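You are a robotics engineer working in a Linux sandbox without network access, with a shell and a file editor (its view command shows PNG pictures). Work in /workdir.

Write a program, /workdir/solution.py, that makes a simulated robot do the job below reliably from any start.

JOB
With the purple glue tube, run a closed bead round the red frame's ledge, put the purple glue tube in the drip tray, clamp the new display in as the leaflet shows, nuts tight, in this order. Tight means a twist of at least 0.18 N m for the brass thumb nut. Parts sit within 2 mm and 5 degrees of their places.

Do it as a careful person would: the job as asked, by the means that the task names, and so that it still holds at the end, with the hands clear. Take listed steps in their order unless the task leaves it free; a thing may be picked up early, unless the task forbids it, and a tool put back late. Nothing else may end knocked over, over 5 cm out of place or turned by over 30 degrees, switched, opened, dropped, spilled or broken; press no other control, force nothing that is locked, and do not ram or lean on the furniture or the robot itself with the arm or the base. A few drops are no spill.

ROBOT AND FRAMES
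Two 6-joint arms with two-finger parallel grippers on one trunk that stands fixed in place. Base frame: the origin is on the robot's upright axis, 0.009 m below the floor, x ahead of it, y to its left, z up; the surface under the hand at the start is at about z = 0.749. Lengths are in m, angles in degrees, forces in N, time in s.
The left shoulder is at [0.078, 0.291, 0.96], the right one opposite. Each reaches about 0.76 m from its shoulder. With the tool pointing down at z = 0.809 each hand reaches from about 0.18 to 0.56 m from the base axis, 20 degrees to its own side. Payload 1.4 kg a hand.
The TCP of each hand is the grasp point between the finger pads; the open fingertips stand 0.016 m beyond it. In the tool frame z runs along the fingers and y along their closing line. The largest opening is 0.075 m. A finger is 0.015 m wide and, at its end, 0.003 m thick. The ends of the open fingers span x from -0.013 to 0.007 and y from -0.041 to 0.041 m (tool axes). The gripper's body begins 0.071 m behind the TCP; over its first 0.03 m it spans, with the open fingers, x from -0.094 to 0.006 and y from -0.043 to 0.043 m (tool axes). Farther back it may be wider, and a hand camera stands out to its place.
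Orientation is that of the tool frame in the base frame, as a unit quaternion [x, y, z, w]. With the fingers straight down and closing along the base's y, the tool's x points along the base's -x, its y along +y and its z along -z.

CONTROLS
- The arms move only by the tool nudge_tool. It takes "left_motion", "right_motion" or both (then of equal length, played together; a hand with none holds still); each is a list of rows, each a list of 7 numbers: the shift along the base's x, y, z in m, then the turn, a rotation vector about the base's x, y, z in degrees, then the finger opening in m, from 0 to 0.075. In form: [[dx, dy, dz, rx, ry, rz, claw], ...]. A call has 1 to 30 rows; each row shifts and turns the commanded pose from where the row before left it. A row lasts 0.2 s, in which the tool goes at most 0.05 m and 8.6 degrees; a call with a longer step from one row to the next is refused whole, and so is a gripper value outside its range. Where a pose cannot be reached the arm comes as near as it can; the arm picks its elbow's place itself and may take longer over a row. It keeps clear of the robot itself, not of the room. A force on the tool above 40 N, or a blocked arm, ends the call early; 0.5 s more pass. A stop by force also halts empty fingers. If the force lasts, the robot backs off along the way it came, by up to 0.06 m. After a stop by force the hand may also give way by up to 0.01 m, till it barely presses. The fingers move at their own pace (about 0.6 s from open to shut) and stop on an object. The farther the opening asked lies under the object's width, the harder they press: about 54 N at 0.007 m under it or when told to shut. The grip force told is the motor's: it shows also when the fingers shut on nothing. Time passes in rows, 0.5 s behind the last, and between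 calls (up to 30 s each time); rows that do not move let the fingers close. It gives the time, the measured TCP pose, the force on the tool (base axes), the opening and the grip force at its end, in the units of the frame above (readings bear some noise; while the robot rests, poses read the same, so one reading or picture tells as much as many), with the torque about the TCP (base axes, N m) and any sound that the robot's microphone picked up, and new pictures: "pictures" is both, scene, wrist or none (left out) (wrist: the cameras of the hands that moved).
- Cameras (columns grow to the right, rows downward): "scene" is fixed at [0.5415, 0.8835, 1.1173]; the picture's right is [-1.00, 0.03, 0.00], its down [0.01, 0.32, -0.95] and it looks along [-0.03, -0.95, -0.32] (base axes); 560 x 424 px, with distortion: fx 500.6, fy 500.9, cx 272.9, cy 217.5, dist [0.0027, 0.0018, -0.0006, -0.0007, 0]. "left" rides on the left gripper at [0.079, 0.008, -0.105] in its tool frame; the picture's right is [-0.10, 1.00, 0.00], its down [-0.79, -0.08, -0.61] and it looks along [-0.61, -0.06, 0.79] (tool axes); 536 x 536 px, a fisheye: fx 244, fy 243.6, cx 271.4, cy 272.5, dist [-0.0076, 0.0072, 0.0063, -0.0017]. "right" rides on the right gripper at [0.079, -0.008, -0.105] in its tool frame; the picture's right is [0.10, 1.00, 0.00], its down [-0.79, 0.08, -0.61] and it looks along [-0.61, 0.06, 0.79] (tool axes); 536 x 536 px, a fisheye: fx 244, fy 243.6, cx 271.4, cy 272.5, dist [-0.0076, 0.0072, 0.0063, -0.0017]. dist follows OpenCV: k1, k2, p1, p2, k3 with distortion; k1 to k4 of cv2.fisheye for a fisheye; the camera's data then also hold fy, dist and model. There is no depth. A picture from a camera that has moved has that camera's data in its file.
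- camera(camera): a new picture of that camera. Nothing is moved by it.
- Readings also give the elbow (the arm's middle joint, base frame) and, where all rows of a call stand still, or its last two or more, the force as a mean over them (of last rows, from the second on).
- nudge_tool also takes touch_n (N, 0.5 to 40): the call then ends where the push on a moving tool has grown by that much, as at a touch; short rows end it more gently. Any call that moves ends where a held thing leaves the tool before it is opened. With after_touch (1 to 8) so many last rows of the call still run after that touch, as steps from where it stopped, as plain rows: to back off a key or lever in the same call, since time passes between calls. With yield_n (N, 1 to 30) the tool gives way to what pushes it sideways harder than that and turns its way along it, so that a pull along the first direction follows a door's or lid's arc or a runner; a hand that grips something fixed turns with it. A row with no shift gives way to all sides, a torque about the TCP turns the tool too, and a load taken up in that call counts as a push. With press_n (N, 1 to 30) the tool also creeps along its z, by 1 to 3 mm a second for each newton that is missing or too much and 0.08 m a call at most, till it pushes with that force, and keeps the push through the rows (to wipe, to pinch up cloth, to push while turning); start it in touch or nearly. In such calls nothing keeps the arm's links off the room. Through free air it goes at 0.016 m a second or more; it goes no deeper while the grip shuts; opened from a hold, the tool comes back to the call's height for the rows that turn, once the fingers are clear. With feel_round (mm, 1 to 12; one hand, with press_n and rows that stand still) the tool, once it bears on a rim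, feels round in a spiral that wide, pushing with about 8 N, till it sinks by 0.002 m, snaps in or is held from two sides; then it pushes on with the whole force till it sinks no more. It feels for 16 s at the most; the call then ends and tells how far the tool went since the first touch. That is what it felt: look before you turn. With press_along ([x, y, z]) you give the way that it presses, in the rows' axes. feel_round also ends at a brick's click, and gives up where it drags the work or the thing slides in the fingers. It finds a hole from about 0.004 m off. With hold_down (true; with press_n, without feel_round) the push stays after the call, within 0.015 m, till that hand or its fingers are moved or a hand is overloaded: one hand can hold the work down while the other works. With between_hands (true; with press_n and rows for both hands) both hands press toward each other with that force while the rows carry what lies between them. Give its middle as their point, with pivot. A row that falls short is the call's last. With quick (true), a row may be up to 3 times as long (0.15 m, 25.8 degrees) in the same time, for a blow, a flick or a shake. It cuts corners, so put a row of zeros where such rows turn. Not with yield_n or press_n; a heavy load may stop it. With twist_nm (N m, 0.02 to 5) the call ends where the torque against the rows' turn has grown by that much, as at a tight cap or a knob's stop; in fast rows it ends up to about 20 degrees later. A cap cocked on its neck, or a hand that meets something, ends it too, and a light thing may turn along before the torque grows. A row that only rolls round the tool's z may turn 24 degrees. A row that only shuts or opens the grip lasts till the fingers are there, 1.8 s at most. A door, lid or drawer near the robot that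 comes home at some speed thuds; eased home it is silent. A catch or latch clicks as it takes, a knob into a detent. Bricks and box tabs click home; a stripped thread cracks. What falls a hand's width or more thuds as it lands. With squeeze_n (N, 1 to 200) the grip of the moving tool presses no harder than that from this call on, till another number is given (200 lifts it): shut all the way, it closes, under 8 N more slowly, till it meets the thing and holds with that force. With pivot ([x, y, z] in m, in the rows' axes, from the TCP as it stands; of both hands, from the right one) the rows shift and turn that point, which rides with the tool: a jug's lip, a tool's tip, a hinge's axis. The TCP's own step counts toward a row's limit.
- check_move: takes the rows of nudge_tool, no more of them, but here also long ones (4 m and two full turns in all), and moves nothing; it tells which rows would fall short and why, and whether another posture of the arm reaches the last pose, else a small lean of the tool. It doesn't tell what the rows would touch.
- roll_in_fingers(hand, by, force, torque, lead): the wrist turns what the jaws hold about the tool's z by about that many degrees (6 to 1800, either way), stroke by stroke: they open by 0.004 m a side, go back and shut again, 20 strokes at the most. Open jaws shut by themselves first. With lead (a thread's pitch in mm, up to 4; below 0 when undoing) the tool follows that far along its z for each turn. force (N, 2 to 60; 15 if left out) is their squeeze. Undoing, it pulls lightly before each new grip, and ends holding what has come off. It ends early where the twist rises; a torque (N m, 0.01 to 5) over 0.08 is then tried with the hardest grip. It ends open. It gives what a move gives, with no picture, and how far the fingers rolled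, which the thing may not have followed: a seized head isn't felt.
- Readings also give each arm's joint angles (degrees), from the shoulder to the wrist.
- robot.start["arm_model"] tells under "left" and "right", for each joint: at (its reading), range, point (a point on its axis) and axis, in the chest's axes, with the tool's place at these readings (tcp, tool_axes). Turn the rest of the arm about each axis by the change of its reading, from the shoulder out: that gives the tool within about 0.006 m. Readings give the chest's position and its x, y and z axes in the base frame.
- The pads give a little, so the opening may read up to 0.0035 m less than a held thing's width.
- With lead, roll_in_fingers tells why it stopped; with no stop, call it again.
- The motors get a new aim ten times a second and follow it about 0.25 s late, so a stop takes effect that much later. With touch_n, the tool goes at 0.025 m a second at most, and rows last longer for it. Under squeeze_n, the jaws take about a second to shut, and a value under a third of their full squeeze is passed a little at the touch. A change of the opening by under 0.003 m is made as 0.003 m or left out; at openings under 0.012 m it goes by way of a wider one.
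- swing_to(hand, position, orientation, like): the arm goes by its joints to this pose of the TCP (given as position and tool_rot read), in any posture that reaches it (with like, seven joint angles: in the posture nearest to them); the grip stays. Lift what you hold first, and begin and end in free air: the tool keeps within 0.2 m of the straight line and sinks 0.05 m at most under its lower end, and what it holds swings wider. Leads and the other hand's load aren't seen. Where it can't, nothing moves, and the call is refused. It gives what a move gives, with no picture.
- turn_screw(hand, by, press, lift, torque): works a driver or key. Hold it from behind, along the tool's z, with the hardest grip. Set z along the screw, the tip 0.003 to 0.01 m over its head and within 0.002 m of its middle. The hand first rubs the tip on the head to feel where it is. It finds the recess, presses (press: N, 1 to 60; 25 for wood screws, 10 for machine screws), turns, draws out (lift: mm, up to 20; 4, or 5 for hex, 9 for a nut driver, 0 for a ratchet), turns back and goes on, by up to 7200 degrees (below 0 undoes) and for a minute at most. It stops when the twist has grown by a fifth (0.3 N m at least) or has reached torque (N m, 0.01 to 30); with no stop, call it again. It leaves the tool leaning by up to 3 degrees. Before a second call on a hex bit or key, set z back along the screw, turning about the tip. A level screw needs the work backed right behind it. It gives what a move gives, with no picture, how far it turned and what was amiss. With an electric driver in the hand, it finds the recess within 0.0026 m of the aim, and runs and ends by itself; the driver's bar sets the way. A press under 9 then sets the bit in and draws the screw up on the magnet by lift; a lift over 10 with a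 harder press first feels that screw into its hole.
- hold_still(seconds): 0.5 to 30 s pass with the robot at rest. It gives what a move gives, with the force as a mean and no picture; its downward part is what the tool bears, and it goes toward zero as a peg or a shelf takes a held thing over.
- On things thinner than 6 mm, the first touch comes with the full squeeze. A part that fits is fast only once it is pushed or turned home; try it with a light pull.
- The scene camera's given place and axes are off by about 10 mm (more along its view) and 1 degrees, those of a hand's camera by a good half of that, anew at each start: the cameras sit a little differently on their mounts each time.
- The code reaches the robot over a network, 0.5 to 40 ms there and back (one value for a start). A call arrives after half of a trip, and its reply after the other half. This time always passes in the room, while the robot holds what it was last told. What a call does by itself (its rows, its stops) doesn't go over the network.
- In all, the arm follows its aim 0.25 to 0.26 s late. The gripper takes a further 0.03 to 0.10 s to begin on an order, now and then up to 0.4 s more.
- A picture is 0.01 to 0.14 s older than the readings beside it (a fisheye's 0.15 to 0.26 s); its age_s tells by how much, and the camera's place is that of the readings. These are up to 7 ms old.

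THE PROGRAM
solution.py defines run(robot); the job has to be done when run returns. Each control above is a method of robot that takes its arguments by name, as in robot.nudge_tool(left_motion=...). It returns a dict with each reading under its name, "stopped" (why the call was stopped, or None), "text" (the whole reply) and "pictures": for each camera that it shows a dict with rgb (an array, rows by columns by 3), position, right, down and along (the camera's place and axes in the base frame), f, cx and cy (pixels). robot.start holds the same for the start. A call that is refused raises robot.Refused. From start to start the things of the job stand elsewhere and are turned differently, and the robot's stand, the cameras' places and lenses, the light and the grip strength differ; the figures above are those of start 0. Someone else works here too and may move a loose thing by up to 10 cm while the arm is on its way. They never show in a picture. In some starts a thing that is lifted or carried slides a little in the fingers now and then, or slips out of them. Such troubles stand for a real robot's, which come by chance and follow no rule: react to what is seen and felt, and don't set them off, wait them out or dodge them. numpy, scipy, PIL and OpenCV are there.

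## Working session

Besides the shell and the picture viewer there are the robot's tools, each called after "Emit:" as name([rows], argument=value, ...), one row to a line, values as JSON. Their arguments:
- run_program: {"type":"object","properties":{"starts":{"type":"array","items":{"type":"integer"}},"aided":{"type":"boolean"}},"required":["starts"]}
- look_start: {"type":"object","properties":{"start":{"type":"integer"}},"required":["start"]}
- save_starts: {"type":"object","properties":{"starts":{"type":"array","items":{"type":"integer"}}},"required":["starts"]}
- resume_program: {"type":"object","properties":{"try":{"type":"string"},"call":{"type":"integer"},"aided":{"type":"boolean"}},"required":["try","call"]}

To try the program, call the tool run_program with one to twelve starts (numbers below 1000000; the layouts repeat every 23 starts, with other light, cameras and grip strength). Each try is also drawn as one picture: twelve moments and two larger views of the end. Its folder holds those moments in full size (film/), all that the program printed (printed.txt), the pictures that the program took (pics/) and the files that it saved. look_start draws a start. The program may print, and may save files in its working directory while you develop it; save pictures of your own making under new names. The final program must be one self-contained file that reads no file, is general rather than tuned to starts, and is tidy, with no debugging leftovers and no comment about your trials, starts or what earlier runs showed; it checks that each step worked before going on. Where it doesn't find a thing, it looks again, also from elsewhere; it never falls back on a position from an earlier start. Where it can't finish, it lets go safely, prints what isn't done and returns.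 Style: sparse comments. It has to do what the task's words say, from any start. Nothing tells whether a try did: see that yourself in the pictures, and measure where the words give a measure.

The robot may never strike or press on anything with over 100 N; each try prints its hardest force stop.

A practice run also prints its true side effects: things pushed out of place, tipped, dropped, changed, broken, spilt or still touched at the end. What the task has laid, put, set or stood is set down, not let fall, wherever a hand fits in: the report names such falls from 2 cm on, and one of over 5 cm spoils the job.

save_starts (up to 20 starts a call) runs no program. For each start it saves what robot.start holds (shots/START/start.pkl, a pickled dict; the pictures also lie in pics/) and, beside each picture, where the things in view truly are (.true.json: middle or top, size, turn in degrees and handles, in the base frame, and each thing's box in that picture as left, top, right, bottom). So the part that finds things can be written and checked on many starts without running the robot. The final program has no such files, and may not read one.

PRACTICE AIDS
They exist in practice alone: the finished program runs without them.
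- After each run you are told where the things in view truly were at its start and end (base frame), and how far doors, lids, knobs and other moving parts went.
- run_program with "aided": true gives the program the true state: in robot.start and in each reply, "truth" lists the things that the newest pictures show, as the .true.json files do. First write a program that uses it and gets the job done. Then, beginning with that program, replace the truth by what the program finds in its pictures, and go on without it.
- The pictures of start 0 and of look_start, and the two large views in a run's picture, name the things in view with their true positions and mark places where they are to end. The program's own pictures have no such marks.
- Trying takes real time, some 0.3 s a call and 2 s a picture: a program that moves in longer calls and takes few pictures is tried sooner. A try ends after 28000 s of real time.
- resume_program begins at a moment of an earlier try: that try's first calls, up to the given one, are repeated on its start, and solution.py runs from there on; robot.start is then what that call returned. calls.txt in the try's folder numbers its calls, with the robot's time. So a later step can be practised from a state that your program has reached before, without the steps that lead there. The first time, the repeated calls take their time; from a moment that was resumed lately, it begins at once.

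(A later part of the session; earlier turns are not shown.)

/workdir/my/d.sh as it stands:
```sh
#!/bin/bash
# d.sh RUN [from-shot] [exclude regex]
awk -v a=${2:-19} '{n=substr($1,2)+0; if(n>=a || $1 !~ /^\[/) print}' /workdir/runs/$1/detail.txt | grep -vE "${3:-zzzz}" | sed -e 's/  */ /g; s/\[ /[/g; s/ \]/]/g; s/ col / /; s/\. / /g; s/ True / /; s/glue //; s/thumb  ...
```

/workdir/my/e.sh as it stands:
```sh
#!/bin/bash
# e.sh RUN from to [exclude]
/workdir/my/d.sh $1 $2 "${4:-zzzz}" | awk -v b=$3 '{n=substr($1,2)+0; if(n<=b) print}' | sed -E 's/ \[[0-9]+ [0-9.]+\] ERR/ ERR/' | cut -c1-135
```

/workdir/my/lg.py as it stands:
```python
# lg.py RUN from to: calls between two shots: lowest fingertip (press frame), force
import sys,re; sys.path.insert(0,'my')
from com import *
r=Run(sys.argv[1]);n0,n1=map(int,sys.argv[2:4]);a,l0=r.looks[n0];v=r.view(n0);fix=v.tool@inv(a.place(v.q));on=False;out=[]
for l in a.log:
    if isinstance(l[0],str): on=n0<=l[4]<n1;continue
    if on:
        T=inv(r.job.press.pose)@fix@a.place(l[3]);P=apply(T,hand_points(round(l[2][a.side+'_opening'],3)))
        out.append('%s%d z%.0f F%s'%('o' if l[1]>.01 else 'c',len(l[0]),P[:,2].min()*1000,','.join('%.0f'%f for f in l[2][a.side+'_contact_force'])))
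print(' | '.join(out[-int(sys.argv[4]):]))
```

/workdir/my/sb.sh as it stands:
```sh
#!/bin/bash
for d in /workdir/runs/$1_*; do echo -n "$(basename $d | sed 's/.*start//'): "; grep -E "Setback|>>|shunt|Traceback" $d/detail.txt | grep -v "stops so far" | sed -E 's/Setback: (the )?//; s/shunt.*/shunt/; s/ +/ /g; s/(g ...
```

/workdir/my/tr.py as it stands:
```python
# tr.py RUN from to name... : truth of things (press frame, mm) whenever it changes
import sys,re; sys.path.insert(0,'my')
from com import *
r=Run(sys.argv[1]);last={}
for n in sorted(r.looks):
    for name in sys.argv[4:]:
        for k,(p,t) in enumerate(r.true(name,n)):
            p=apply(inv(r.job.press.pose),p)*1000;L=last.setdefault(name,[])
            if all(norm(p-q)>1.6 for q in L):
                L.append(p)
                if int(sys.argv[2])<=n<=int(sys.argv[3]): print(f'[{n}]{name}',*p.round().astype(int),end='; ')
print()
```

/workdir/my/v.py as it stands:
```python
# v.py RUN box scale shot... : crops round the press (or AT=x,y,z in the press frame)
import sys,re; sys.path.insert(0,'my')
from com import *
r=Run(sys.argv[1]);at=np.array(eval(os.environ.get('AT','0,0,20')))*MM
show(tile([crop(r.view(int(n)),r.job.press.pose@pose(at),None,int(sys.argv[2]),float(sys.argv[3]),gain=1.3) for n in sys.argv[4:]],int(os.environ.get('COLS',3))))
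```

Emit:
run_program(starts=[92,94,97,103,105,106,107,109,111,112,113,114], aided=true)

```text
start 92: the program ran to its end; ended at 3809 s after 2773 calls; force stops 0; side effects: none; picture: runs/052_start92/film.png
truly, at the start (base frame, m): purple glue tube middle [0.619, 0.012, 0.829], turned 13.0 degrees; red frame middle [0.506, 0.077, 0.755], turned 174.0 degrees; drip top [0.692, 0.205, 0.744], turned -94.0 degrees; new display middle [0.476, 0.345, 0.753], turned 170.0 degrees; rubber press pad middle [0.58, 0.328, 0.757], turned -100.0 degrees; clear press plate middle [0.507, -0.112, 0.77], turned 179.0 degrees; brass thumb nut middle [0.481, 0.203, 0.75], turned -50.0 degrees; brass thumb nut middle [0.707, 0.045, 0.747], turned -76.0 degrees; brass thumb nut middle [0.333, -0.117, 0.747], turned 22.0 degrees; brass thumb nut middle [0.5, -0.32, 0.747], turned -46.0 degrees; cleaning caddy middle [0.361, -0.456, 0.757], turned -96.0 degrees; yellow lens brush middle [0.471, -0.467, 0.792], turned -96.0 degrees; teal mister middle [0.489, -0.388, 0.794], turned -96.0 degrees; orange squeegee middle [0.473, -0.543, 0.771], turned -76.0 degrees; red dust blower middle [0.581, -0.468, 0.799], turned -96.0 degrees; blue swab tube middle [0.59, -0.383, 0.781], turned -96.0 degrees
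truly, at the end (base frame, m): purple glue tube middle [0.692, 0.209, 0.755], turned -9.0 degrees; red frame middle [0.505, 0.078, 0.755], turned 174.0 degrees; drip top [0.692, 0.205, 0.744], turned -94.0 degrees; new display middle [0.505, 0.078, 0.758], turned 174.0 degrees; rubber press pad middle [0.505, 0.079, 0.763], turned 85.0 degrees; clear press plate middle [0.505, 0.078, 0.784], turned -96.0 degrees; brass thumb nut middle [0.562, 0.138, 0.782], turned 156.0 degrees; brass thumb nut middle [0.549, 0.007, 0.782], turned -109.0 degrees; brass thumb nut middle [0.449, 0.017, 0.782], turned 17.0 degrees; brass thumb nut middle [0.463, 0.148, 0.782], turned 174.0 degrees; cleaning caddy middle [0.361, -0.456, 0.757], turned -96.0 degrees; yellow lens brush middle [0.471, -0.467, 0.792], turned -96.0 degrees; teal mister middle [0.489, -0.388, 0.794], turned -96.0 degrees; orange squeegee middle [0.473, -0.543, 0.771], turned -76.0 degrees; display rest middle [0.525, 0.337, 0.746], turned -100.0 degrees; red dust blower middle [0.581, -0.468, 0.799], turned -96.0 degrees
0:87.8 1:1246.8 2:1283.5 3:1431.3 4:1526.8 5:1676.8 6:1784.5 7:1988.4 8:2090.2 9:2274.2 10:2448.8 11:2703.8 12:2884.8 13:3062.8 14:3804.7 pics 415 cpu 223

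start 94: the program ran to its end; ended at 1886 s after 1601 calls; force stops 0; side effects: none; picture: runs/052_start94/film.png
truly, at the start (base frame, m): purple glue tube middle [0.613, -0.109, 0.829], turned -17.0 degrees; red frame middle [0.431, -0.045, 0.755], turned 179.0 degrees; drip top [0.584, 0.172, 0.743], turned -80.0 degrees; new display middle [0.331, 0.164, 0.753], turned 179.0 degrees; rubber press pad middle [0.436, 0.163, 0.756], turned -91.0 degrees; clear press plate middle [0.597, -0.296, 0.765], turned 112.0 degrees; brass thumb nut middle [0.286, -0.341, 0.746], turned 10.0 degrees; brass thumb nut middle [0.35, -0.168, 0.746], turned 157.0 degrees; brass thumb nut middle [0.388, -0.292, 0.752], turned 66.0 degrees; brass thumb nut middle [0.524, -0.076, 0.746], turned 3.0 degrees; display rest middle [0.381, 0.164, 0.746], turned -91.0 degrees; clamp rest middle [0.457, -0.331, 0.746], turned -81.0 degrees; teal mister middle [0.454, -0.51, 0.794], turned -91.0 degrees; glue stand middle [0.613, -0.109, 0.77], turned -107.0 degrees; blue swab tube middle [0.554, -0.497, 0.78], turned -91.0 degrees; drip tray middle [0.584, 0.172, 0.748], turned -80.0 degrees
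truly, at the end (base frame, m): purple glue tube middle [0.577, 0.163, 0.755], turned 12.0 degrees; red frame middle [0.431, -0.045, 0.755], turned 179.0 degrees; drip top [0.584, 0.173, 0.743], turned -79.0 degrees; new display middle [0.431, -0.045, 0.757], turned 180.0 degrees; rubber press pad middle [0.427, -0.038, 0.763], turned -79.0 degrees; clear press plate middle [0.436, -0.041, 0.802], turned 90.0 degrees; brass thumb nut middle [0.286, -0.341, 0.746], turned 10.0 degrees; brass thumb nut middle [0.35, -0.168, 0.746], turned 157.0 degrees; brass thumb nut middle [0.388, -0.292, 0.752], turned 66.0 degrees; brass thumb nut middle [0.555, -0.078, 0.753], turned -120.0 degrees; teal mister middle [0.454, -0.51, 0.794], turned -91.0 degrees; cleaning caddy middle [0.333, -0.589, 0.756], turned -91.0 degrees; yellow lens brush middle [0.443, -0.59, 0.792], turned -91.0 degrees; blue port board middle [0.495, 0.483, 0.755], turned -91.0 degrees; clamp rest middle [0.457, -0.331, 0.746], turned -81.0 degrees; spares rest middle [0.495, 0.528, 0.746], turned -91.0 degrees
Not done: thumb nut 1 onto its stud
0:88.1 1:1134.0 2:1171.6 3:1265.0 4:1344.2 5:1488.8 6:1856.0 pics 328 cpu 209

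start 97: the program ran to its end; ended at 3311 s after 2436 calls; force stops 0; side effects: none; picture: runs/052_start97/film.png
truly, at the start (base frame, m): purple glue tube middle [0.708, 0.135, 0.828], turned -2.0 degrees; red frame middle [0.524, 0.126, 0.755], turned -178.0 degrees; drip top [0.682, 0.348, 0.743], turned -82.0 degrees; new display middle [0.414, 0.364, 0.753], turned -177.0 degrees; rubber press pad middle [0.519, 0.37, 0.756], turned -87.0 degrees; clear press plate middle [0.661, -0.105, 0.768], turned -121.0 degrees; brass thumb nut middle [0.43, 0.108, 0.746], turned 158.0 degrees; brass thumb nut middle [0.439, 0.043, 0.746], turned 52.0 degrees; brass thumb nut middle [0.365, -0.161, 0.746], turned 171.0 degrees; brass thumb nut middle [0.46, -0.269, 0.746], turned 162.0 degrees; display rest middle [0.464, 0.367, 0.746], turned -87.0 degrees; clamp rest middle [0.547, -0.109, 0.746], turned -88.0 degrees; drip tray middle [0.682, 0.348, 0.748], turned -82.0 degrees; glue stand middle [0.708, 0.135, 0.77], turned -92.0 degrees; teal mister middle [0.57, -0.338, 0.794], turned -88.0 degrees
truly, at the end (base frame, m): purple glue tube middle [0.67, 0.353, 0.754], turned 0.0 degrees; red frame middle [0.523, 0.126, 0.755], turned -178.0 degrees; drip top [0.682, 0.348, 0.743], turned -82.0 degrees; new display middle [0.523, 0.126, 0.757], turned -178.0 degrees; rubber press pad middle [0.524, 0.126, 0.762], turned -88.0 degrees; clear press plate middle [0.524, 0.126, 0.784], turned -87.0 degrees; brass thumb nut middle [0.571, 0.193, 0.781], turned 144.0 degrees; brass thumb nut middle [0.476, 0.058, 0.781], turned 36.0 degrees; brass thumb nut middle [0.576, 0.061, 0.781], turned -168.0 degrees; brass thumb nut middle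 [0.472, 0.19, 0.781], turned -139.0 degrees; cleaning caddy middle [0.453, -0.422, 0.756], turned -88.0 degrees; display rest middle [0.464, 0.367, 0.746], turned -87.0 degrees; yellow lens brush middle [0.563, -0.418, 0.792], turned -88.0 degrees; teal mister middle [0.57, -0.338, 0.794], turned -88.0 degrees; blue port board middle [0.562, 0.656, 0.755], turned -88.0 degrees; red dust blower middle [0.672, -0.405, 0.798], turned -88.0 degrees
0:93.9 1:1029.0 2:1067.5 3:1160.7 4:1225.0 5:1361.2 6:1470.6 7:1675.4 8:1755.8 9:1928.1 10:2011.4 11:2250.4 12:2405.8 13:2583.9 14:3307.3 pics 384 cpu 182

start 103: the program ran to its end; ended at 3075 s after 2233 calls; force stops 0; side effects: none; picture: runs/052_start103/film.png
truly, at the start (base frame, m): purple glue tube middle [0.564, 0.116, 0.831], turned 2.0 degrees; red frame middle [0.435, 0.145, 0.758], turned -177.0 degrees; drip top [0.638, 0.289, 0.746], turned -87.0 degrees; new display middle [0.374, 0.383, 0.756], turned -173.0 degrees; rubber press pad middle [0.478, 0.396, 0.759], turned -83.0 degrees; clear press plate middle [0.53, -0.164, 0.77], turned 103.0 degrees; brass thumb nut middle [0.277, -0.043, 0.749], turned 131.0 degrees; brass thumb nut middle [0.521, 0.005, 0.75], turned -101.0 degrees; brass thumb nut middle [0.646, -0.029, 0.749], turned -66.0 degrees; brass thumb nut middle [0.312, 0.075, 0.749], turned 142.0 degrees; cleaning caddy middle [0.37, -0.404, 0.759], turned -87.0 degrees; yellow lens brush middle [0.48, -0.399, 0.795], turned -87.0 degrees; display rest middle [0.424, 0.389, 0.749], turned -83.0 degrees; teal mister middle [0.486, -0.318, 0.797], turned -87.0 degrees; orange squeegee middle [0.493, -0.473, 0.773], turned -67.0 degrees; glue stand middle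 [0.564, 0.116, 0.773], turned -88.0 degrees
truly, at the end (base frame, m): purple glue tube middle [0.631, 0.282, 0.757], turned 1.0 degrees; red frame middle [0.435, 0.146, 0.758], turned -177.0 degrees; drip top [0.636, 0.287, 0.746], turned -88.0 degrees; new display middle [0.435, 0.146, 0.76], turned -177.0 degrees; rubber press pad middle [0.435, 0.146, 0.765], turned 93.0 degrees; clear press plate middle [0.436, 0.146, 0.787], turned 93.0 degrees; brass thumb nut middle [0.382, 0.209, 0.785], turned -160.0 degrees; brass thumb nut middle [0.482, 0.213, 0.784], turned -137.0 degrees; brass thumb nut middle [0.488, 0.081, 0.784], turned 121.0 degrees; brass thumb nut middle [0.388, 0.077, 0.785], turned -77.0 degrees; cleaning caddy middle [0.37, -0.404, 0.759], turned -87.0 degrees; yellow lens brush middle [0.48, -0.399, 0.795], turned -87.0 degrees; display rest middle [0.424, 0.389, 0.749], turned -83.0 degrees; orange squeegee middle [0.493, -0.473, 0.773], turned -67.0 degrees; teal mister middle [0.486, -0.318, 0.797], turned -87.0 degrees; red dust blower middle [0.589, -0.384, 0.801], turned -87.0 degrees
0:88.7 1:918.5 2:957.3 3:1034.6 4:1108.8 5:1242.2 6:1348.7 7:1534.6 8:1621.8 9:1791.1 10:2054.9 11:2231.6 12:2317.7 13:2493.9 14:3071.8 pics 369 cpu 212

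start 105: the program ran to its end; ended at 3146 s after 2249 calls; force stops 0; side effects: none; picture: runs/052_start105/film.png
truly, at the start (base frame, m): purple glue tube middle [0.566, -0.026, 0.837], turned 4.0 degrees; red frame middle [0.398, 0.06, 0.764], turned 175.0 degrees; drip top [0.568, 0.156, 0.752], turned -78.0 degrees; new display middle [0.309, 0.308, 0.761], turned 174.0 degrees; rubber press pad middle [0.413, 0.297, 0.765], turned -96.0 degrees; clear press plate middle [0.525, -0.179, 0.778], turned -12.0 degrees; brass thumb nut middle [0.292, -0.316, 0.755], turned -32.0 degrees; brass thumb nut middle [0.266, 0.088, 0.755], turned -88.0 degrees; brass thumb nut middle [0.247, -0.173, 0.755], turned -141.0 degrees; brass thumb nut middle [0.402, -0.088, 0.761], turned -110.0 degrees; clamp rest middle [0.443, -0.163, 0.754], turned -95.0 degrees; glue stand middle [0.566, -0.026, 0.779], turned -86.0 degrees; display rest middle [0.359, 0.303, 0.754], turned -96.0 degrees; teal mister middle [0.385, -0.405, 0.802], turned -95.0 degrees; blue swab tube middle [0.486, -0.4, 0.789], turned -95.0 degrees; yellow lens brush middle [0.367, -0.484, 0.8], turned -95.0 degrees
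truly, at the end (base frame, m): purple glue tube middle [0.561, 0.161, 0.763], turned -4.0 degrees; red frame middle [0.398, 0.06, 0.764], turned 175.0 degrees; drip top [0.568, 0.156, 0.752], turned -78.0 degrees; new display middle [0.397, 0.061, 0.766], turned 175.0 degrees; rubber press pad middle [0.398, 0.06, 0.771], turned 85.0 degrees; clear press plate middle [0.399, 0.06, 0.793], turned 84.0 degrees; brass thumb nut middle [0.442, -0.01, 0.79], turned -157.0 degrees; brass thumb nut middle [0.454, 0.121, 0.79], turned -156.0 degrees; brass thumb nut middle [0.354, 0.131, 0.79], turned 168.0 degrees; brass thumb nut middle [0.342, -0.001, 0.79], turned -108.0 degrees; yellow lens brush middle [0.367, -0.484, 0.8], turned -95.0 degrees; cleaning caddy middle [0.258, -0.474, 0.765], turned -95.0 degrees; teal mister middle [0.385, -0.405, 0.802], turned -95.0 degrees; orange squeegee middle [0.37, -0.56, 0.779], turned -75.0 degrees; display rest middle [0.359, 0.303, 0.754], turned -96.0 degrees; red dust blower middle [0.478, -0.485, 0.807], turned -95.0 degrees
0:90.8 1:980.7 2:1022.1 3:1109.9 4:1185.1 5:1344.3 6:1448.5 7:1629.5 8:1722.2 9:1910.0 10:2006.8 11:2195.2 12:2320.8 13:2503.7 14:3141.2 pics 373 cpu 192

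start 106: the program ran to its end; ended at 3031 s after 2226 calls; force stops 0; side effects: none; picture: runs/052_start106/film.png
truly, at the start (base frame, m): purple glue tube middle [0.525, -0.152, 0.838], turned -45.0 degrees; red frame middle [0.427, -0.11, 0.765], turned 173.0 degrees; drip top [0.596, 0.018, 0.753], turned -97.0 degrees; new display middle [0.371, 0.141, 0.762], turned 162.0 degrees; rubber press pad middle [0.471, 0.109, 0.766], turned -108.0 degrees; clear press plate middle [0.531, -0.372, 0.775], turned 100.0 degrees; brass thumb nut middle [0.418, -0.514, 0.756], turned 50.0 degrees; brass thumb nut middle [0.334, -0.207, 0.756], turned 5.0 degrees; brass thumb nut middle [0.293, -0.021, 0.756], turned 101.0 degrees; brass thumb nut middle [0.357, -0.034, 0.756], turned -142.0 degrees; clamp rest middle [0.392, -0.355, 0.755], turned -94.0 degrees; display rest middle [0.419, 0.126, 0.755], turned -108.0 degrees; glue stand middle [0.525, -0.152, 0.78], turned -136.0 degrees; teal mister middle [0.403, -0.576, 0.803], turned -97.0 degrees; blue swab tube middle [0.504, -0.572, 0.79], turned -97.0 degrees; yellow lens brush middle [0.383, -0.654, 0.801], turned -97.0 degrees
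truly, at the end (base frame, m): purple glue tube middle [0.594, 0.011, 0.764], turned 7.0 degrees; red frame middle [0.427, -0.11, 0.765], turned 173.0 degrees; drip top [0.596, 0.018, 0.753], turned -97.0 degrees; new display middle [0.427, -0.11, 0.767], turned 173.0 degrees; rubber press pad middle [0.428, -0.109, 0.772], turned -97.0 degrees; clear press plate middle [0.428, -0.111, 0.794], turned -97.0 degrees; brass thumb nut middle [0.385, -0.039, 0.791], turned -26.0 degrees; brass thumb nut middle [0.37, -0.17, 0.791], turned -11.0 degrees; brass thumb nut middle [0.469, -0.182, 0.791], turned -72.0 degrees; brass thumb nut middle [0.485, -0.051, 0.791], turned -49.0 degrees; teal mister middle [0.403, -0.576, 0.803], turned -97.0 degrees; clamp rest middle [0.392, -0.355, 0.755], turned -94.0 degrees; yellow lens brush middle [0.383, -0.654, 0.801], turned -97.0 degrees; cleaning caddy middle [0.274, -0.641, 0.766], turned -97.0 degrees; blue swab tube middle [0.504, -0.572, 0.79], turned -97.0 degrees; red dust blower middle [0.494, -0.657, 0.808], turned -97.0 degrees
0:97.9 1:1006.2 2:1046.3 3:1127.4 4:1214.9 5:1384.2 6:1488.6 7:1676.7 8:1758.4 9:1937.3 10:2033.6 11:2207.7 12:2324.4 13:2507.7 14:3024.9 pics 378 cpu 194

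start 107: the program ran to its end; ended at 3957 s after 2881 calls; force stops 1, the hardest at 40 N; side effects: none; picture: runs/052_start107/film.png
truly, at the start (base frame, m): purple glue tube middle [0.664, -0.058, 0.822], turned -34.0 degrees; red frame middle [0.481, -0.043, 0.748], turned 174.0 degrees; drip top [0.66, 0.13, 0.737], turned -94.0 degrees; new display middle [0.41, 0.207, 0.746], turned 166.0 degrees; rubber press pad middle [0.512, 0.181, 0.75], turned -104.0 degrees; clear press plate middle [0.686, -0.264, 0.758], turned -14.0 degrees; brass thumb nut middle [0.424, -0.351, 0.746], turned -111.0 degrees; brass thumb nut middle [0.564, -0.048, 0.74], turned -176.0 degrees; brass thumb nut middle [0.4, 0.012, 0.74], turned -127.0 degrees; brass thumb nut middle [0.306, -0.297, 0.74], turned -114.0 degrees; display rest middle [0.458, 0.195, 0.739], turned -104.0 degrees; clamp rest middle [0.536, -0.289, 0.739], turned -92.0 degrees; glue stand middle [0.664, -0.058, 0.764], turned -124.0 degrees
truly, at the end (base frame, m): purple glue tube middle [0.654, 0.138, 0.748], turned -11.0 degrees; red frame middle [0.481, -0.042, 0.748], turned 174.0 degrees; drip top [0.659, 0.131, 0.737], turned -94.0 degrees; new display middle [0.481, -0.042, 0.751], turned 174.0 degrees; rubber press pad middle [0.485, -0.041, 0.756], turned -90.0 degrees; clear press plate middle [0.48, -0.043, 0.777], turned 84.0 degrees; brass thumb nut middle [0.524, -0.113, 0.775], turned -63.0 degrees; brass thumb nut middle [0.538, 0.018, 0.775], turned -21.0 degrees; brass thumb nut middle [0.425, -0.103, 0.775], turned 70.0 degrees; brass thumb nut middle [0.438, 0.028, 0.775], turned 89.0 degrees; cleaning caddy middle [0.336, -0.576, 0.75], turned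 -96.0 degrees; teal mister middle [0.464, -0.508, 0.787], turned -96.0 degrees; yellow lens brush middle [0.445, -0.587, 0.785], turned -96.0 degrees; orange squeegee middle [0.448, -0.662, 0.764], turned -76.0 degrees; blue swab tube middle [0.565, -0.503, 0.774], turned -96.0 degrees; red dust blower middle [0.556, -0.588, 0.792], turned -96.0 degrees
0:89.5 1:1295.4 2:1330.3 3:1418.8 4:1483.2 5:1738.2 6:1912.1 7:2143.7 8:2248.7 9:2423.2 10:2541.8 11:2745.5 12:2883.1 13:3066.8 14:3951.0 pics 414 cpu 234

start 109: the program ran to its end; ended at 779 s after 358 calls; force stops 0; side effects: dp glue stand was pushed out of place; picture: runs/052_start109/film.png
truly, at the start (base frame, m): purple glue tube middle [0.671, -0.072, 0.827], turned -5.0 degrees; red frame middle [0.487, -0.005, 0.754], turned -178.0 degrees; drip top [0.643, 0.126, 0.742], turned 82.0 degrees; new display middle [0.386, 0.244, 0.751], turned 176.0 degrees; rubber press pad middle [0.491, 0.236, 0.755], turned -94.0 degrees; clear press plate middle [0.464, -0.222, 0.767], turned -91.0 degrees; brass thumb nut middle [0.407, 0.017, 0.747], turned -108.0 degrees; brass thumb nut middle [0.397, -0.372, 0.745], turned 88.0 degrees; brass thumb nut middle [0.399, 0.075, 0.745], turned 113.0 degrees; brass thumb nut middle [0.387, -0.092, 0.745], turned -61.0 degrees; display rest middle [0.436, 0.24, 0.744], turned -94.0 degrees; cleaning caddy middle [0.42, -0.553, 0.755], turned -88.0 degrees; teal mister middle [0.537, -0.468, 0.792], turned -88.0 degrees; yellow lens brush middle [0.53, -0.548, 0.79], turned -88.0 degrees; orange squeegee middle [0.544, -0.623, 0.769], turned -68.0 degrees; blue swab tube middle [0.636, -0.449, 0.779], turned -88.0 degrees
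truly, at the end (base frame, m): purple glue tube middle [0.353, 0.006, 0.748], turned -178.0 degrees; red frame middle [0.487, -0.005, 0.754], turned -178.0 degrees; drip top [0.614, 0.215, 0.742], turned 79.0 degrees; new display middle [0.386, 0.244, 0.751], turned 176.0 degrees; rubber press pad middle [0.491, 0.236, 0.755], turned -94.0 degrees; clear press plate middle [0.464, -0.222, 0.767], turned -91.0 degrees; brass thumb nut middle [0.407, 0.017, 0.747], turned -108.0 degrees; brass thumb nut middle [0.397, -0.372, 0.745], turned 88.0 degrees; brass thumb nut middle [0.399, 0.075, 0.745], turned 113.0 degrees; brass thumb nut middle [0.387, -0.092, 0.745], turned -61.0 degrees; cleaning caddy middle [0.42, -0.553, 0.755], turned -88.0 degrees; teal mister middle [0.537, -0.468, 0.792], turned -88.0 degrees; yellow lens brush middle [0.53, -0.548, 0.79], turned -88.0 degrees; display rest middle [0.436, 0.24, 0.744], turned -94.0 degrees; blue port board middle [0.521, 0.526, 0.753], turned -88.0 degrees; orange squeegee middle [0.544, -0.623, 0.769], turned -68.0 degrees
Not done: the bead of glue
0:86.8 1:744.3 pics 81 cpu 849

start 111: the program ran to its end; ended at 3249 s after 2402 calls; force stops 0; side effects: none; picture: runs/052_start111/film.png
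truly, at the start (base frame, m): purple glue tube middle [0.575, 0.121, 0.832], turned 40.0 degrees; red frame middle [0.433, 0.156, 0.759], turned -173.0 degrees; drip top [0.606, 0.334, 0.747], turned -79.0 degrees; new display middle [0.316, 0.361, 0.756], turned -165.0 degrees; rubber press pad middle [0.418, 0.389, 0.76], turned -75.0 degrees; clear press plate middle [0.586, -0.134, 0.771], turned 152.0 degrees; brass thumb nut middle [0.36, 0.076, 0.75], turned 43.0 degrees; brass thumb nut middle [0.353, -0.215, 0.75], turned -69.0 degrees; brass thumb nut middle [0.456, -0.21, 0.75], turned -115.0 degrees; brass thumb nut middle [0.674, 0.051, 0.75], turned -118.0 degrees; cleaning caddy middle [0.407, -0.395, 0.76], turned -83.0 degrees; display rest middle [0.365, 0.374, 0.749], turned -75.0 degrees; yellow lens brush middle [0.516, -0.383, 0.795], turned -83.0 degrees; teal mister middle [0.517, -0.302, 0.797], turned -83.0 degrees; orange squeegee middle [0.535, -0.456, 0.774], turned -63.0 degrees; red dust blower middle [0.624, -0.36, 0.802], turned -83.0 degrees
truly, at the end (base frame, m): purple glue tube middle [0.605, 0.331, 0.758], turned 22.0 degrees; red frame middle [0.432, 0.157, 0.759], turned -173.0 degrees; drip top [0.605, 0.334, 0.747], turned -79.0 degrees; new display middle [0.432, 0.157, 0.761], turned -173.0 degrees; rubber press pad middle [0.433, 0.157, 0.766], turned -83.0 degrees; clear press plate middle [0.433, 0.157, 0.788], turned -83.0 degrees; brass thumb nut middle [0.475, 0.228, 0.785], turned 83.0 degrees; brass thumb nut middle [0.375, 0.216, 0.785], turned 37.0 degrees; brass thumb nut middle [0.49, 0.097, 0.785], turned -94.0 degrees; brass thumb nut middle [0.391, 0.085, 0.785], turned -111.0 degrees; display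 rest middle [0.365, 0.374, 0.749], turned -75.0 degrees; cleaning caddy middle [0.407, -0.395, 0.76], turned -83.0 degrees; yellow lens brush middle [0.516, -0.383, 0.795], turned -83.0 degrees; teal mister middle [0.517, -0.302, 0.797], turned -83.0 degrees; orange squeegee middle [0.535, -0.456, 0.774], turned -63.0 degrees; drip tray middle [0.605, 0.334, 0.752], turned -79.0 degrees
0:86.5 1:954.4 2:990.2 3:1065.7 4:1136.0 5:1275.2 6:1381.3 7:1556.5 8:1762.5 9:1936.9 10:2181.5 11:2373.8 12:2485.3 13:2665.5 14:3245.8 pics 383 cpu 217

start 112: the program ran to its end; ended at 3099 s after 2260 calls; force stops 0; side effects: none; picture: runs/052_start112/film.png
truly, at the start (base frame, m): purple glue tube middle [0.586, 0.061, 0.822], turned -1.0 degrees; red frame middle [0.426, 0.059, 0.748], turned 177.0 degrees; drip top [0.603, 0.24, 0.737], turned -99.0 degrees; new display middle [0.325, 0.275, 0.746], turned 173.0 degrees; rubber press pad middle [0.429, 0.264, 0.75], turned -97.0 degrees; clear press plate middle [0.581, -0.237, 0.76], turned 87.0 degrees; brass thumb nut middle [0.287, -0.01, 0.74], turned -90.0 degrees; brass thumb nut middle [0.537, -0.033, 0.74], turned -83.0 degrees; brass thumb nut middle [0.265, -0.118, 0.74], turned -2.0 degrees; brass thumb nut middle [0.357, -0.243, 0.746], turned -6.0 degrees; display rest middle [0.374, 0.27, 0.739], turned -96.0 degrees; clamp rest middle [0.456, -0.227, 0.739], turned -76.0 degrees; glue stand middle [0.586, 0.061, 0.764], turned -91.0 degrees; drip tray middle [0.603, 0.24, 0.742], turned -99.0 degrees; teal mister middle [0.432, -0.407, 0.787], turned -93.0 degrees
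truly, at the end (base frame, m): purple glue tube middle [0.596, 0.236, 0.748], turned 2.0 degrees; red frame middle [0.426, 0.059, 0.748], turned 177.0 degrees; drip top [0.603, 0.24, 0.737], turned -99.0 degrees; new display middle [0.427, 0.06, 0.751], turned 177.0 degrees; rubber press pad middle [0.427, 0.059, 0.756], turned 87.0 degrees; clear press plate middle [0.426, 0.059, 0.777], turned 87.0 degrees; brass thumb nut middle [0.373, -0.005, 0.775], turned 39.0 degrees; brass thumb nut middle [0.48, 0.122, 0.775], turned 26.0 degrees; brass thumb nut middle [0.473, -0.01, 0.775], turned 11.0 degrees; brass thumb nut middle [0.38, 0.127, 0.775], turned -46.0 degrees; yellow lens brush middle [0.418, -0.487, 0.785], turned -93.0 degrees; cleaning caddy middle [0.308, -0.481, 0.75], turned -93.0 degrees; teal mister middle [0.432, -0.407, 0.787], turned -93.0 degrees; orange squeegee middle [0.424, -0.562, 0.764], turned -73.0 degrees; display rest middle [0.374, 0.27, 0.739], turned -96.0 degrees; red dust blower middle [0.528, -0.482, 0.792], turned -93.0 degrees
0:89.0 1:922.5 2:960.2 3:1049.4 4:1140.7 5:1325.2 6:1419.0 7:1597.2 8:1702.5 9:1879.6 10:1987.9 11:2175.7 12:2267.1 13:2447.6 14:3094.1 pics 386 cpu 182

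start 113: the program ran to its end; ended at 3556 s after 2579 calls; force stops 0; side effects: none; picture: runs/052_start113/film.png
truly, at the start (base frame, m): purple glue tube middle [0.571, -0.009, 0.828], turned -19.0 degrees; red frame middle [0.411, 0.047, 0.755], turned -179.0 degrees; drip top [0.555, 0.175, 0.743], turned -73.0 degrees; new display middle [0.298, 0.295, 0.752], turned 179.0 degrees; rubber press pad middle [0.403, 0.293, 0.756], turned -91.0 degrees; clear press plate middle [0.541, -0.16, 0.769], turned 13.0 degrees; brass thumb nut middle [0.346, -0.326, 0.746], turned 74.0 degrees; brass thumb nut middle [0.286, -0.042, 0.746], turned 67.0 degrees; brass thumb nut middle [0.272, -0.234, 0.746], turned 43.0 degrees; brass thumb nut middle [0.314, 0.129, 0.746], turned 165.0 degrees; display rest middle [0.348, 0.294, 0.746], turned -91.0 degrees; clamp rest middle [0.443, -0.187, 0.746], turned -93.0 degrees; drip tray middle [0.555, 0.175, 0.748], turned -73.0 degrees; glue stand middle [0.571, -0.009, 0.77], turned -109.0 degrees; teal mister middle [0.448, -0.417, 0.794], turned -89.0 degrees
truly, at the end (base frame, m): purple glue tube middle [0.555, 0.192, 0.754], turned 9.0 degrees; red frame middle [0.411, 0.048, 0.755], turned -179.0 degrees; drip top [0.555, 0.175, 0.743], turned -73.0 degrees; new display middle [0.41, 0.048, 0.757], turned -179.0 degrees; rubber press pad middle [0.411, 0.047, 0.762], turned 91.0 degrees; clear press plate middle [0.412, 0.048, 0.784], turned 91.0 degrees; brass thumb nut middle [0.36, 0.113, 0.781], turned 36.0 degrees; brass thumb nut middle [0.362, -0.019, 0.781], turned 2.0 degrees; brass thumb nut middle [0.462, -0.018, 0.781], turned -114.0 degrees; brass thumb nut middle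 [0.46, 0.114, 0.781], turned -171.0 degrees; yellow lens brush middle [0.439, -0.497, 0.792], turned -89.0 degrees; cleaning caddy middle [0.329, -0.499, 0.756], turned -89.0 degrees; teal mister middle [0.448, -0.417, 0.794], turned -89.0 degrees; orange squeegee middle [0.45, -0.572, 0.77], turned -69.0 degrees; display rest middle [0.348, 0.294, 0.746], turned -91.0 degrees; blue swab tube middle [0.548, -0.401, 0.78], turned -89.0 degrees
0:92.9 1:1068.8 2:1111.0 3:1198.5 4:1295.3 5:1620.9 6:1722.3 7:1905.4 8:2009.1 9:2180.1 10:2497.6 11:2685.1 12:2796.2 13:2985.4 14:3552.4 pics 420 cpu 248

start 114: the program ran to its end; ended at 3929 s after 2934 calls; force stops 0; side effects: none; picture: runs/052_start114/film.png
truly, at the start (base frame, m): purple glue tube middle [0.657, -0.009, 0.826], turned 12.0 degrees; red frame middle [0.539, -0.002, 0.753], turned 180.0 degrees; drip top [0.709, 0.187, 0.741], turned -90.0 degrees; new display middle [0.483, 0.204, 0.751], turned -172.0 degrees; rubber press pad middle [0.587, 0.219, 0.754], turned -82.0 degrees; clear press plate middle [0.644, -0.288, 0.767], turned -111.0 degrees; brass thumb nut middle [0.459, -0.078, 0.744], turned -150.0 degrees; brass thumb nut middle [0.4, -0.24, 0.744], turned -35.0 degrees; brass thumb nut middle [0.395, -0.346, 0.744], turned 43.0 degrees; brass thumb nut middle [0.447, -0.003, 0.744], turned -172.0 degrees; display rest middle [0.533, 0.211, 0.744], turned -82.0 degrees; clamp rest middle [0.589, -0.238, 0.744], turned -90.0 degrees; glue stand middle [0.657, -0.009, 0.768], turned -78.0 degrees
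truly, at the end (base frame, m): purple glue tube middle [0.695, 0.207, 0.752], turned 1.0 degrees; red frame middle [0.538, -0.003, 0.753], turned 180.0 degrees; drip top [0.709, 0.188, 0.741], turned -90.0 degrees; new display middle [0.539, -0.003, 0.755], turned 180.0 degrees; rubber press pad middle [0.538, -0.003, 0.76], turned -90.0 degrees; clear press plate middle [0.539, -0.003, 0.782], turned -90.0 degrees; brass thumb nut middle [0.489, -0.068, 0.78], turned -155.0 degrees; brass thumb nut middle [0.589, -0.068, 0.779], turned 82.0 degrees; brass thumb nut middle [0.489, 0.064, 0.78], turned 110.0 degrees; brass thumb nut middle [0.589, 0.064, 0.779], turned -152.0 degrees; cleaning caddy middle [0.448, -0.547, 0.754], turned -90.0 degrees; teal mister middle [0.568, -0.467, 0.792], turned -90.0 degrees; yellow lens brush middle [0.558, -0.547, 0.79], turned -90.0 degrees; orange squeegee middle [0.568, -0.622, 0.768], turned -70.0 degrees; clamp rest middle [0.589, -0.238, 0.744], turned -90.0 degrees; red dust blower middle [0.668, -0.538, 0.796], turned -90.0 degrees
0:90.8 1:1522.3 2:1559.2 3:1648.6 4:1751.2 5:1859.5 6:2005.6 7:2237.4 8:2338.3 9:2522.3 10:2633.5 11:2883.6 12:2994.7 13:3179.4 14:3924.1 pics 414 cpu 222
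```

```bash
cd /workdir; my/sb.sh 052 | sed -E 's/; the commanded[^[]*//g; s/stopped in row [0-9]+ //g'; grep -c STRAY runs/052_*/detail.txt | sed 's/.*start//; s/.detail.txt//' | tr '\n' ' '; grep -n "== step [456]" runs/052_start94/detail.txt
```

```text
103:  | shunt[304] | >> (left hand): the held thing left the tool[312] | nut slipped out of the fingers.[312]
105:  | nut is not where it was.[316]
106: 
107:  | >> (right hand): the force on the tool passed its limit at 40 N (th[296] | a move of the right arm was cut short ((right hand): the force on t[296] | fingers missed the nut.[362]
109:  | >> (left hand): the held thing left the tool[22] | tube slipped out of the fingers.[22] | >> heard: thud, thud[26] | tube is not where it was.[28][34][41][47][53] | >> (left hand): the held thing left the tool[73] | tube slipped out of the fingers.[73] | no clear way for the left arm.[81][81][81][81][81][81][81][81][81]
111:  | shunt[287] | right arm does not reach there.[328] | shunt[328]
112:  | plate is not where it was.[259]
113:  | >> (right hand): the held thing left the tool[264] | plate slipped out of the fingers.[264] | >> (right hand): the held thing left the tool[271] | plate slipped out of the fingers.[271] | >> (right hand): the held thing left the tool[346] | nut slipped out of the fingers.[346] | >> (right hand): the held thing left the tool[354] | nut slipped out of the fingers.[354]
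114: 
92:  | shunt[345][368] | fingers missed the nut.[408]
94:  | nut does not sit right.[294] | nut is not where it was.[324] | no hand can get at the nut.[328][328][328][328][328][328]
97:  | shunt[335]
103:0 105:0 106:0 107:11 109:0 111:11 112:1 113:0 114:0 92:16 94:11 97:1 666:[253] == step 4 the rubber pad onto the display True 1344.2 cpu 113
705:[272] == step 5 the press plate over the studs True 1488.8 cpu 127
820:[328] == step 6 thumb nut 1 onto its stud False 1856.0 cpu 209
```

```bash
cd /workdir && my/e.sh 052_start94 252 272 "anchor|votes" | cut -c1-130; echo; my/e.sh 052_start107 272 312 "anchor|votes" | cut -c1-130 | awk '/STRAY/{s=$0;next}{if(s)print s;s="";print}'
```

```text
[253] refit pad 266 0.88 d [-0.2 0.1 -0 0.1 0.4 0.1] at [-0.3 0.1 7.5 0 0.4 0.1] ERR [-0.3 0 -0.5]
[253] check pad [-0.2 0.1 -0 0.1 0.4 0.1]
[253] == step 4 the pad onto the display 1344.2 cpu 113
[253] choose plate right cost 1.1 q [1 63 -35 42 -1 -4.]
[254] refit plate 244 0.95 d [-2.2 4.7 2 0.2 -0.1 0.4] at [167.1 -247.6 -3.4 -1.4 7.2 23.4] ERR [-1.3 1.3 -0.3]
[255] refit plate 275 0.93 d [-1.1 -0.4 1 -0.1 -0.2 -0.] at [166 -248 -2.4 -1.5 7.1 23.4] ERR [-2.4 0.9 0.6]
[256] refit plate 256 0.94 d [0.2 -0.7 -0.4 0.1 0.1 -0.1] at [166.2 -248.7 -2.8 -1.4 7.2 23.3] ERR [-2.2 0.2 0.2]
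[256] gripped plate 0.0293 32.7
[256] bring cost 0.0 [39 40 -1 38 -26 54.]
[258] measure2 plate 401 0.84 d [0.8 -0.3 -0.5 -0.2 0.1 -0.1] at [1.7 -5.3 50.7 -0.1 0.3 -0.3] ERR [0.7 -2.3 -1.1]
[260] measure4 plate 392 0.84 d [0.1 -0.1 0 0.1 -0.1 0.] at [0.8 2.3 45.9 0.1 -0.4 -0.1] ERR [-0.3 0.3 0.1]
[262] measure6 plate 379 0.82 d [0 -0.1 0 0.1 0 0.] at [-0.7 0.8 37.6 -0.1 0.6 0.2] ERR [0.5 0.9 -0.2]
[262] align [1.5 -1.9 0.4 0.1 -0.9 -0.7]
[264] measure8 plate 378 0.81 d [-0 -0.1 0 0 0 0.] at [0.3 0.1 37.6 -0.4 0.3 -0.1] ERR [0.4 1.2 -1.2]
[264] align [-0.8 -0.3 0.4 0.6 -0.4 0.2]
[266] measure8 plate 400 0.86 d [0 -0.1 0 0.1 0 0.1] at [-0.3 -0.4 29.9 -0.2 0.4 -0.1] ERR [0.8 0.7 -0.9]
[266] thread [-0.3 -0.4 -8.1]
[268] measure8 plate 368 0.81 d [0 -0 -0 -0 0 0.] at [0 -0.4 22.3 -0.2 0.8 0.1] ERR [0.3 -0.4 -0.5]
[268] align [-0.1 0.9 -0.3 0.3 -1.1 -0.3]
[270] measure8 plate 387 0.84 d [0 0.1 -0 -0.1 -0 -0.] at [0.8 0.6 15.9 0.3 0.5 0.] ERR [0 -0.5 -0.9]
[270] thread [0.8 0.6 -6.1]
[272] refit plate 497 0.86 d [0.8 0.7 -0.1 -0.3 -0 -0.1] at [0.8 0.7 15.4 -0.3 -0 -0.1] ERR [-0.2 -0.2 -0.4]
[272] check plate [0.8 0.7 -0.1 -0.3 -0 -0.1]
[272] == step 5 the plate over the studs 1488.8 cpu 127
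[272] choose nut right cost 1.3 q [20 65 -33 50 29 -68.]

[272] WEAK right 292 0.54 [0.3 0.3 0.3]
[272] measure8 plate 389 0.83 d [-0 -0 0 -0 -0 -0.] at [3.9 1.8 36.1 -0.9 -0.4 180.] ERR [-0.1 -0.7 -0.7]
[272] thread [4 1.5 -1.9]
[274] WEAK right 292 0.52 [-0.2 -0.1 -0.1]
[274] measure8 plate 397 0.85 d [-0 0 0 -0 -0 -0.] at [-0.1 -0.3 37.4 0.8 0.4 180.] ERR [0.1 -0.2 -0.4]
[274] align [0.6 -0.3 0.6 0.3 -0.7 0.1]
[276] WEAK right 304 0.54 [0.1 -0 -0.1]
[276] measure8 plate 402 0.85 d [-0 -0 0 -0 0 -0.] at [5.2 2 36.2 -1.4 -0.4 180.] ERR [0.2 -0.6 -0.6]
[276] thread [5.4 1.6 -1.8]
[278] measure8 plate 402 0.85 d [-0 -0 0 -0 0 -0.] at [0.1 -0.5 38 -0.7 -0.6 -180.] ERR [0.2 -0.3 -0.8]
[278] align [-0.2 1 0 0.5 -0.7 -0.1]
[280] measure8 plate 400 0.84 d [-0 0 -0 -0 0 -0.] at [2.3 1.8 35.6 -0.4 -0.4 180.] ERR [-0.5 -0.6 -1.2]
[280] thread [2.5 1.6 -2.4]
[282] WEAK right 300 0.54 [-0.4 0.4 -0.2]
[282] measure8 plate 397 0.83 d [-0 -0 -0 -0 0 -0.] at [-0 -0.4 37.2 1 0.2 179.9] ERR [0.2 -0.4 -0.6]
[282] align [0.9 -1.1 0.8 0.1 -1 0.5]
[284] measure8 plate 397 0.84 d [0 0 -0 -0 0 -0.] at [0.4 -0.9 38.7 0.7 0.6 179.9] ERR [0.5 -0.8 -1.1]
[284] align [0 -0.1 -0.7 0.5 -0.7 0.2]
[286] WEAK right 287 0.54 [0.1 0.3 -0.]
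[286] measure8 plate 392 0.83 d [-0 -0.1 0 -0 0 -0.] at [0.9 -0.6 32.7 0 -0.3 -180.] ERR [-0.1 -0.7 -1.1]
[286] thread [0.8 -0.7 -5.3]
[288] WEAK right 211 0.42 [-0.1 0.1 -0.1]
[288] measure8 plate 381 0.82 d [0 -0 0 0 0 -0.] at [0.1 0.2 22.4 -0.5 -0.1 -180.] ERR [0.3 -0.8 -1.4]
[288] align [-0.3 -0.4 -0.4 0 -0.4 -0.]
[290] WEAK right 226 0.41 [0 0.2 0.2]
[290] measure8 plate 381 0.81 d [0 -0 -0 -0 0 -0.] at [0.8 0.6 16.9 0.4 -0.3 180.] ERR [-0 -0.5 -0.9]
[290] thread [0.9 0.6 -5.1]
[292] refit plate 490 0.84 d [1.1 0.3 -0.2 0.1 0.4 0.1] at [1.1 0.4 15.3 -0.7 0.1 -179.9] ERR [0.3 -0.7 -0.5]
[292] check plate [-1.1 -0.4 -0.2 -0.1 -0.4 0.1]
[292] == step 5 the plate over the studs 1738.2 cpu 136
[292] choose nut right cost 7.0 q [29 66 -33 33 -16 31.]
[294] refit nut 72 0.74 d [-1.4 0.9 0.4 3.7 -2.4 0.] at [82.8 4.2 -11.1 3.8 -2.3 4.6] ERR [-0.5 -0 -0.1]
[296] >> stopped in row 4 (right hand): the force on the tool passed its limit at 40 N (the readings are from after the stop); the
[296] Setback: a move of the right arm was cut short (stopped in row 4 (right hand): the force on the tool passed its limit at 40 
[296] choose nut right cost 12.9 q [29 66 -33 33 -16 32.]
[298] refit nut 68 0.70 d [-0.6 -0.5 0.4 3.2 -2.1 -0.] at [82.3 3.6 -10.7 3.3 -2 4.5] ERR [-1 -0.5 0.3]
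[300] gripped nut 0.0248 26.1
[300] bring cost 0.3 [34 60 -33 34 -6 14.]
[302] measure2 nut 221 0.79 d [0.2 0.4 -0.1 -0 0.1 -0.] at [50 66.9 55.3 -0.5 -0.1 29.8] ERR [0.7 0.4 0.3]
[304] measure4 nut 229 0.83 d [-0.2 -0 0.1 0.1 0.2 0.] at [50.2 68.3 45.5 0.5 -0.2 30.3] ERR [0.1 -0.4 0.5]
[306] WEAK right 340 0.51 [-0.5 0.5 -0.4]
[306] measure6 nut 203 0.75 d [0 -0.1 0 0.1 -0.1 -0.] at [49.4 66.5 36.6 -0.2 0.3 30.1] ERR [0.1 0 0.6]
[306] align [1.2 -1.1 1.1 0.2 -0.2 -0.]
[308] measure8 nut 187 0.63 d [0 -0 0 0.1 -0.1 -0.] at [52.4 67 36.4 0.8 0.1 28.4] ERR [3.1 0.4 -0.6]
[308] align [-5 -1.7 1.4 -0.5 -0.1 0.3]
[310] WEAK right 353 0.52 [-2.6 -0.9 0.9]
[310] measure8 nut 205 0.81 d [-0.1 -0.1 0.1 0.2 -0.2 0.] at [47.5 64.4 38.3 -0.4 0.4 30.6] ERR [-0 0.2 0.3]
[310] align [5.3 2.7 -1 0.3 -0.2 -0.1]
[312] WEAK right 349 0.55 [2.3 1 -1.5]
[312] measure2 nut 210 0.77 d [-1.7 -1 1 0.1 -0.1 -0.] at [50.5 65.9 36.8 0.5 -0.3 30.1] ERR [1.1 -0.7 0.8]
[312] align [-0.9 0.3 0.8 -0.4 0.1 -0.]
```

```bash
cd /workdir && my/e.sh 052_start94 272 296 "votes" | cut -c1-130 | awk '/STRAY/{s=$0;next}{if(s)print s;s="";print}' | tail -n +5 | head -24; python my/tr.py 052_start94 272 296 clear rubber | cut -c1-150 | head -20; echo; python my/tr.py 052_start107 256 312 clear rubber | cut -c1-150 | head -40
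```

```text
[272] choose nut right cost 1.3 q [20 65 -33 50 29 -68.]
[274] refit nut 70 0.73 d [-2.2 1.6 0.5 1.9 -4.8 0.] at [93.4 -29.3 -12 1.9 -4.8 -0.4] ERR [-0.7 -0.2 -0.1]
[275] refit nut 62 0.65 d [-2 1 1.3 1.2 -0.1 0.2] at [91.4 -28.3 -10.8 1.2 -0.1 -0.3] ERR [-2.1 0.9 1.2]
[276] refit nut 70 0.73 d [0.1 -0.9 0.1 0.2 0 -0.] at [92.3 -29.4 -10.4 0.2 0 -0.4] ERR [-1.2 -0.1 1.6]
[276] STRAY right 247 [4.3 1 1.6 14.2 11.1 10.4 10.3 10.1 9.9 9 9 9 8.8]
[276] gripped nut 0.0250 26.8
[276] bring cost 0.1 [36 50 -16 29 3 -9.]
[277] WEAK left 365 0.51 [0.5 1.8 -1.3]
[278] WEAK right 212 0.38 [-0.2 0.3 -0.2]
[278] measure2 nut 212 0.77 d [3.3 2.2 0.6 -0.2 -0.2 0.] at [51.2 70.2 51 -0.4 -0.4 -44.9] ERR [-0.6 -0.6 1.]
[279] WEAK left 326 0.50 [-0.1 -0.1 0.1]
[280] WEAK right 208 0.39 [-0.7 -0 -0.3]
[280] measure4 nut 209 0.77 d [0.1 0.1 -0.1 -0.1 -0.3 0.] at [48.8 64.4 39.9 -0.3 -0.2 -44.9] ERR [-0.1 -1.4 -0.1]
[281] WEAK left 303 0.44 [-2 -0.6 -3.2]
[282] WEAK right 192 0.36 [0 0 0.]
[282] measure6 nut 159 0.64 d [0.1 0.1 -0.1 -0 -0.2 -0.] at [50 66.1 37.8 0.1 -0.3 -45.5] ERR [0.2 -1.8 -0.2]
[282] align [-0 -0.2 -0.4 -0 0.2 0.1]
[283] WEAK left 286 0.44 [-0.5 -0.5 -0.7]
[284] WEAK right 181 0.35 [0 0 0.]
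[284] measure8 nut 164 0.57 d [0 0 -0 -0.1 -0.1 -0.] at [52 66.8 35 0.2 -0.7 -45.3] ERR [0.1 -1.1 -1.]
[284] thread [2 0.8 -2.5]
[285] WEAK left 311 0.45 [-0.2 -4.7 -1.5]
[286] WEAK right 189 0.36 [0 0 0.]
[286] measure8 nut 177 0.61 d [0.1 0.2 -0.1 -0.1 0.2 -0.] at [49.2 65.4 36.8 -0.6 0.3 -46.1] ERR [0.4 -1.4 -0.2]
[277]clear 5 4 51; [277]rubber -4 7 12; 

[256]rubber 3 -1 22; [258]rubber 1 0 14; [260]rubber 1 0 12; [265]clear 1 0 74; [267]clear 1 2 64; [269]clear 0 1 55; [271]clear 4 2 54; [283]clear 0 
```

```bash
cd /workdir && python my/tr.py 052_start107 256 312 clear rubber | cut -c150-600; python my/lg.py 052_start94 275 277 32; echo; python my/lg.py 052_start107 295 297 16; my/e.sh 052_start107 293 300 zzz | cut -c1-130 | grep -E "refit|votes|STRAY" | awk '/STRAY/{s=$0;next}{if(s)print s;s="";print}'; AT=90,-25,0 python my/v.py 052_start94 200 1.9 274 275 276 && cp my/m0.png my/m1.png; AT=83,4,0 python my/v.py 052_start107 200 1.9 294 295 296; python -c "
import cv2,numpy as np
cv2.imwrite('my/m0.png',np.vstack([cv2.imread('my/m1.png'),cv2.imread('my/m0.png')]))"
```

```text
 0 57; [285]clear 1 0 51; [287]clear 0 1 41; [289]clear 1 1 35; [291]clear 1 1 33; [297]rubber 6 4 12; [301]clear -1 0 34; [301]rubber 4 2 12; 
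o4 z6 F-2,-2,0 | o4 z4 F2,0,0 | o4 z3 F-3,0,-0 | o4 z-1 F-4,-2,-0 | o4 z1 F-3,-1,0 | o4 z-3 F-0,1,0 | o4 z-7 F0,0,-0 | o4 z-9 F-0,-0,-0 | o4 z2 F3,0,1 | o4 z1 F-5,-2,1 | o4 z0 F0,-1,0 | o4 z-0 F5,1,0 | o4 z-0 F-1,-1,4 | o4 z-1 F-3,-1,1 | o4 z-4 F6,1,2 | o4 z-4 F-1,-1,1 | o4 z-4 F4,-0,1 | o4 z-4 F4,0,2 | c4 z-4 F2,-0,2 | c4 z-4 F1,0,2 | c2 z-4 F3,0,2 | c10 z11 F0,-0,-3 | c2 z23 F3,1,-2 | c6 z47 F1,0,-2 | c16 z57 F5,4,-2

o4 z2 F1,0,0 | o4 z-2 F-3,-2,-1 | o4 z-5 F-3,-1,1 | o4 z-7 F-3,-2,-0 | o4 z-6 F-1,0,0 | o4 z-7 F-2,-1,-1 | o4 z-7 F-2,-0,0 | o4 z-7 F-1,-2,-0 | o4 z-8 F0,0,0 | o4 z-8 F-4,-2,1 | o4 z-8 F-0,-0,0 | o4 z-2 F2,2,-0 | o3 z-2 F-0,0,0 | o9 z34 F0,0,-2 | o2 z41 F-0,-0,-2 | o17 z99 F-0,1,-2
[294] refit nut 72 0.74 d [-1.4 0.9 0.4 3.7 -2.4 0.] at [82.8 4.2 -11.1 3.8 -2.3 4.6] ERR [-0.5 -0 -0.1]
[298] refit nut 68 0.70 d [-0.6 -0.5 0.4 3.2 -2.1 -0.] at [82.3 3.6 -10.7 3.3 -2 4.5] ERR [-1 -0.5 0.3]
```

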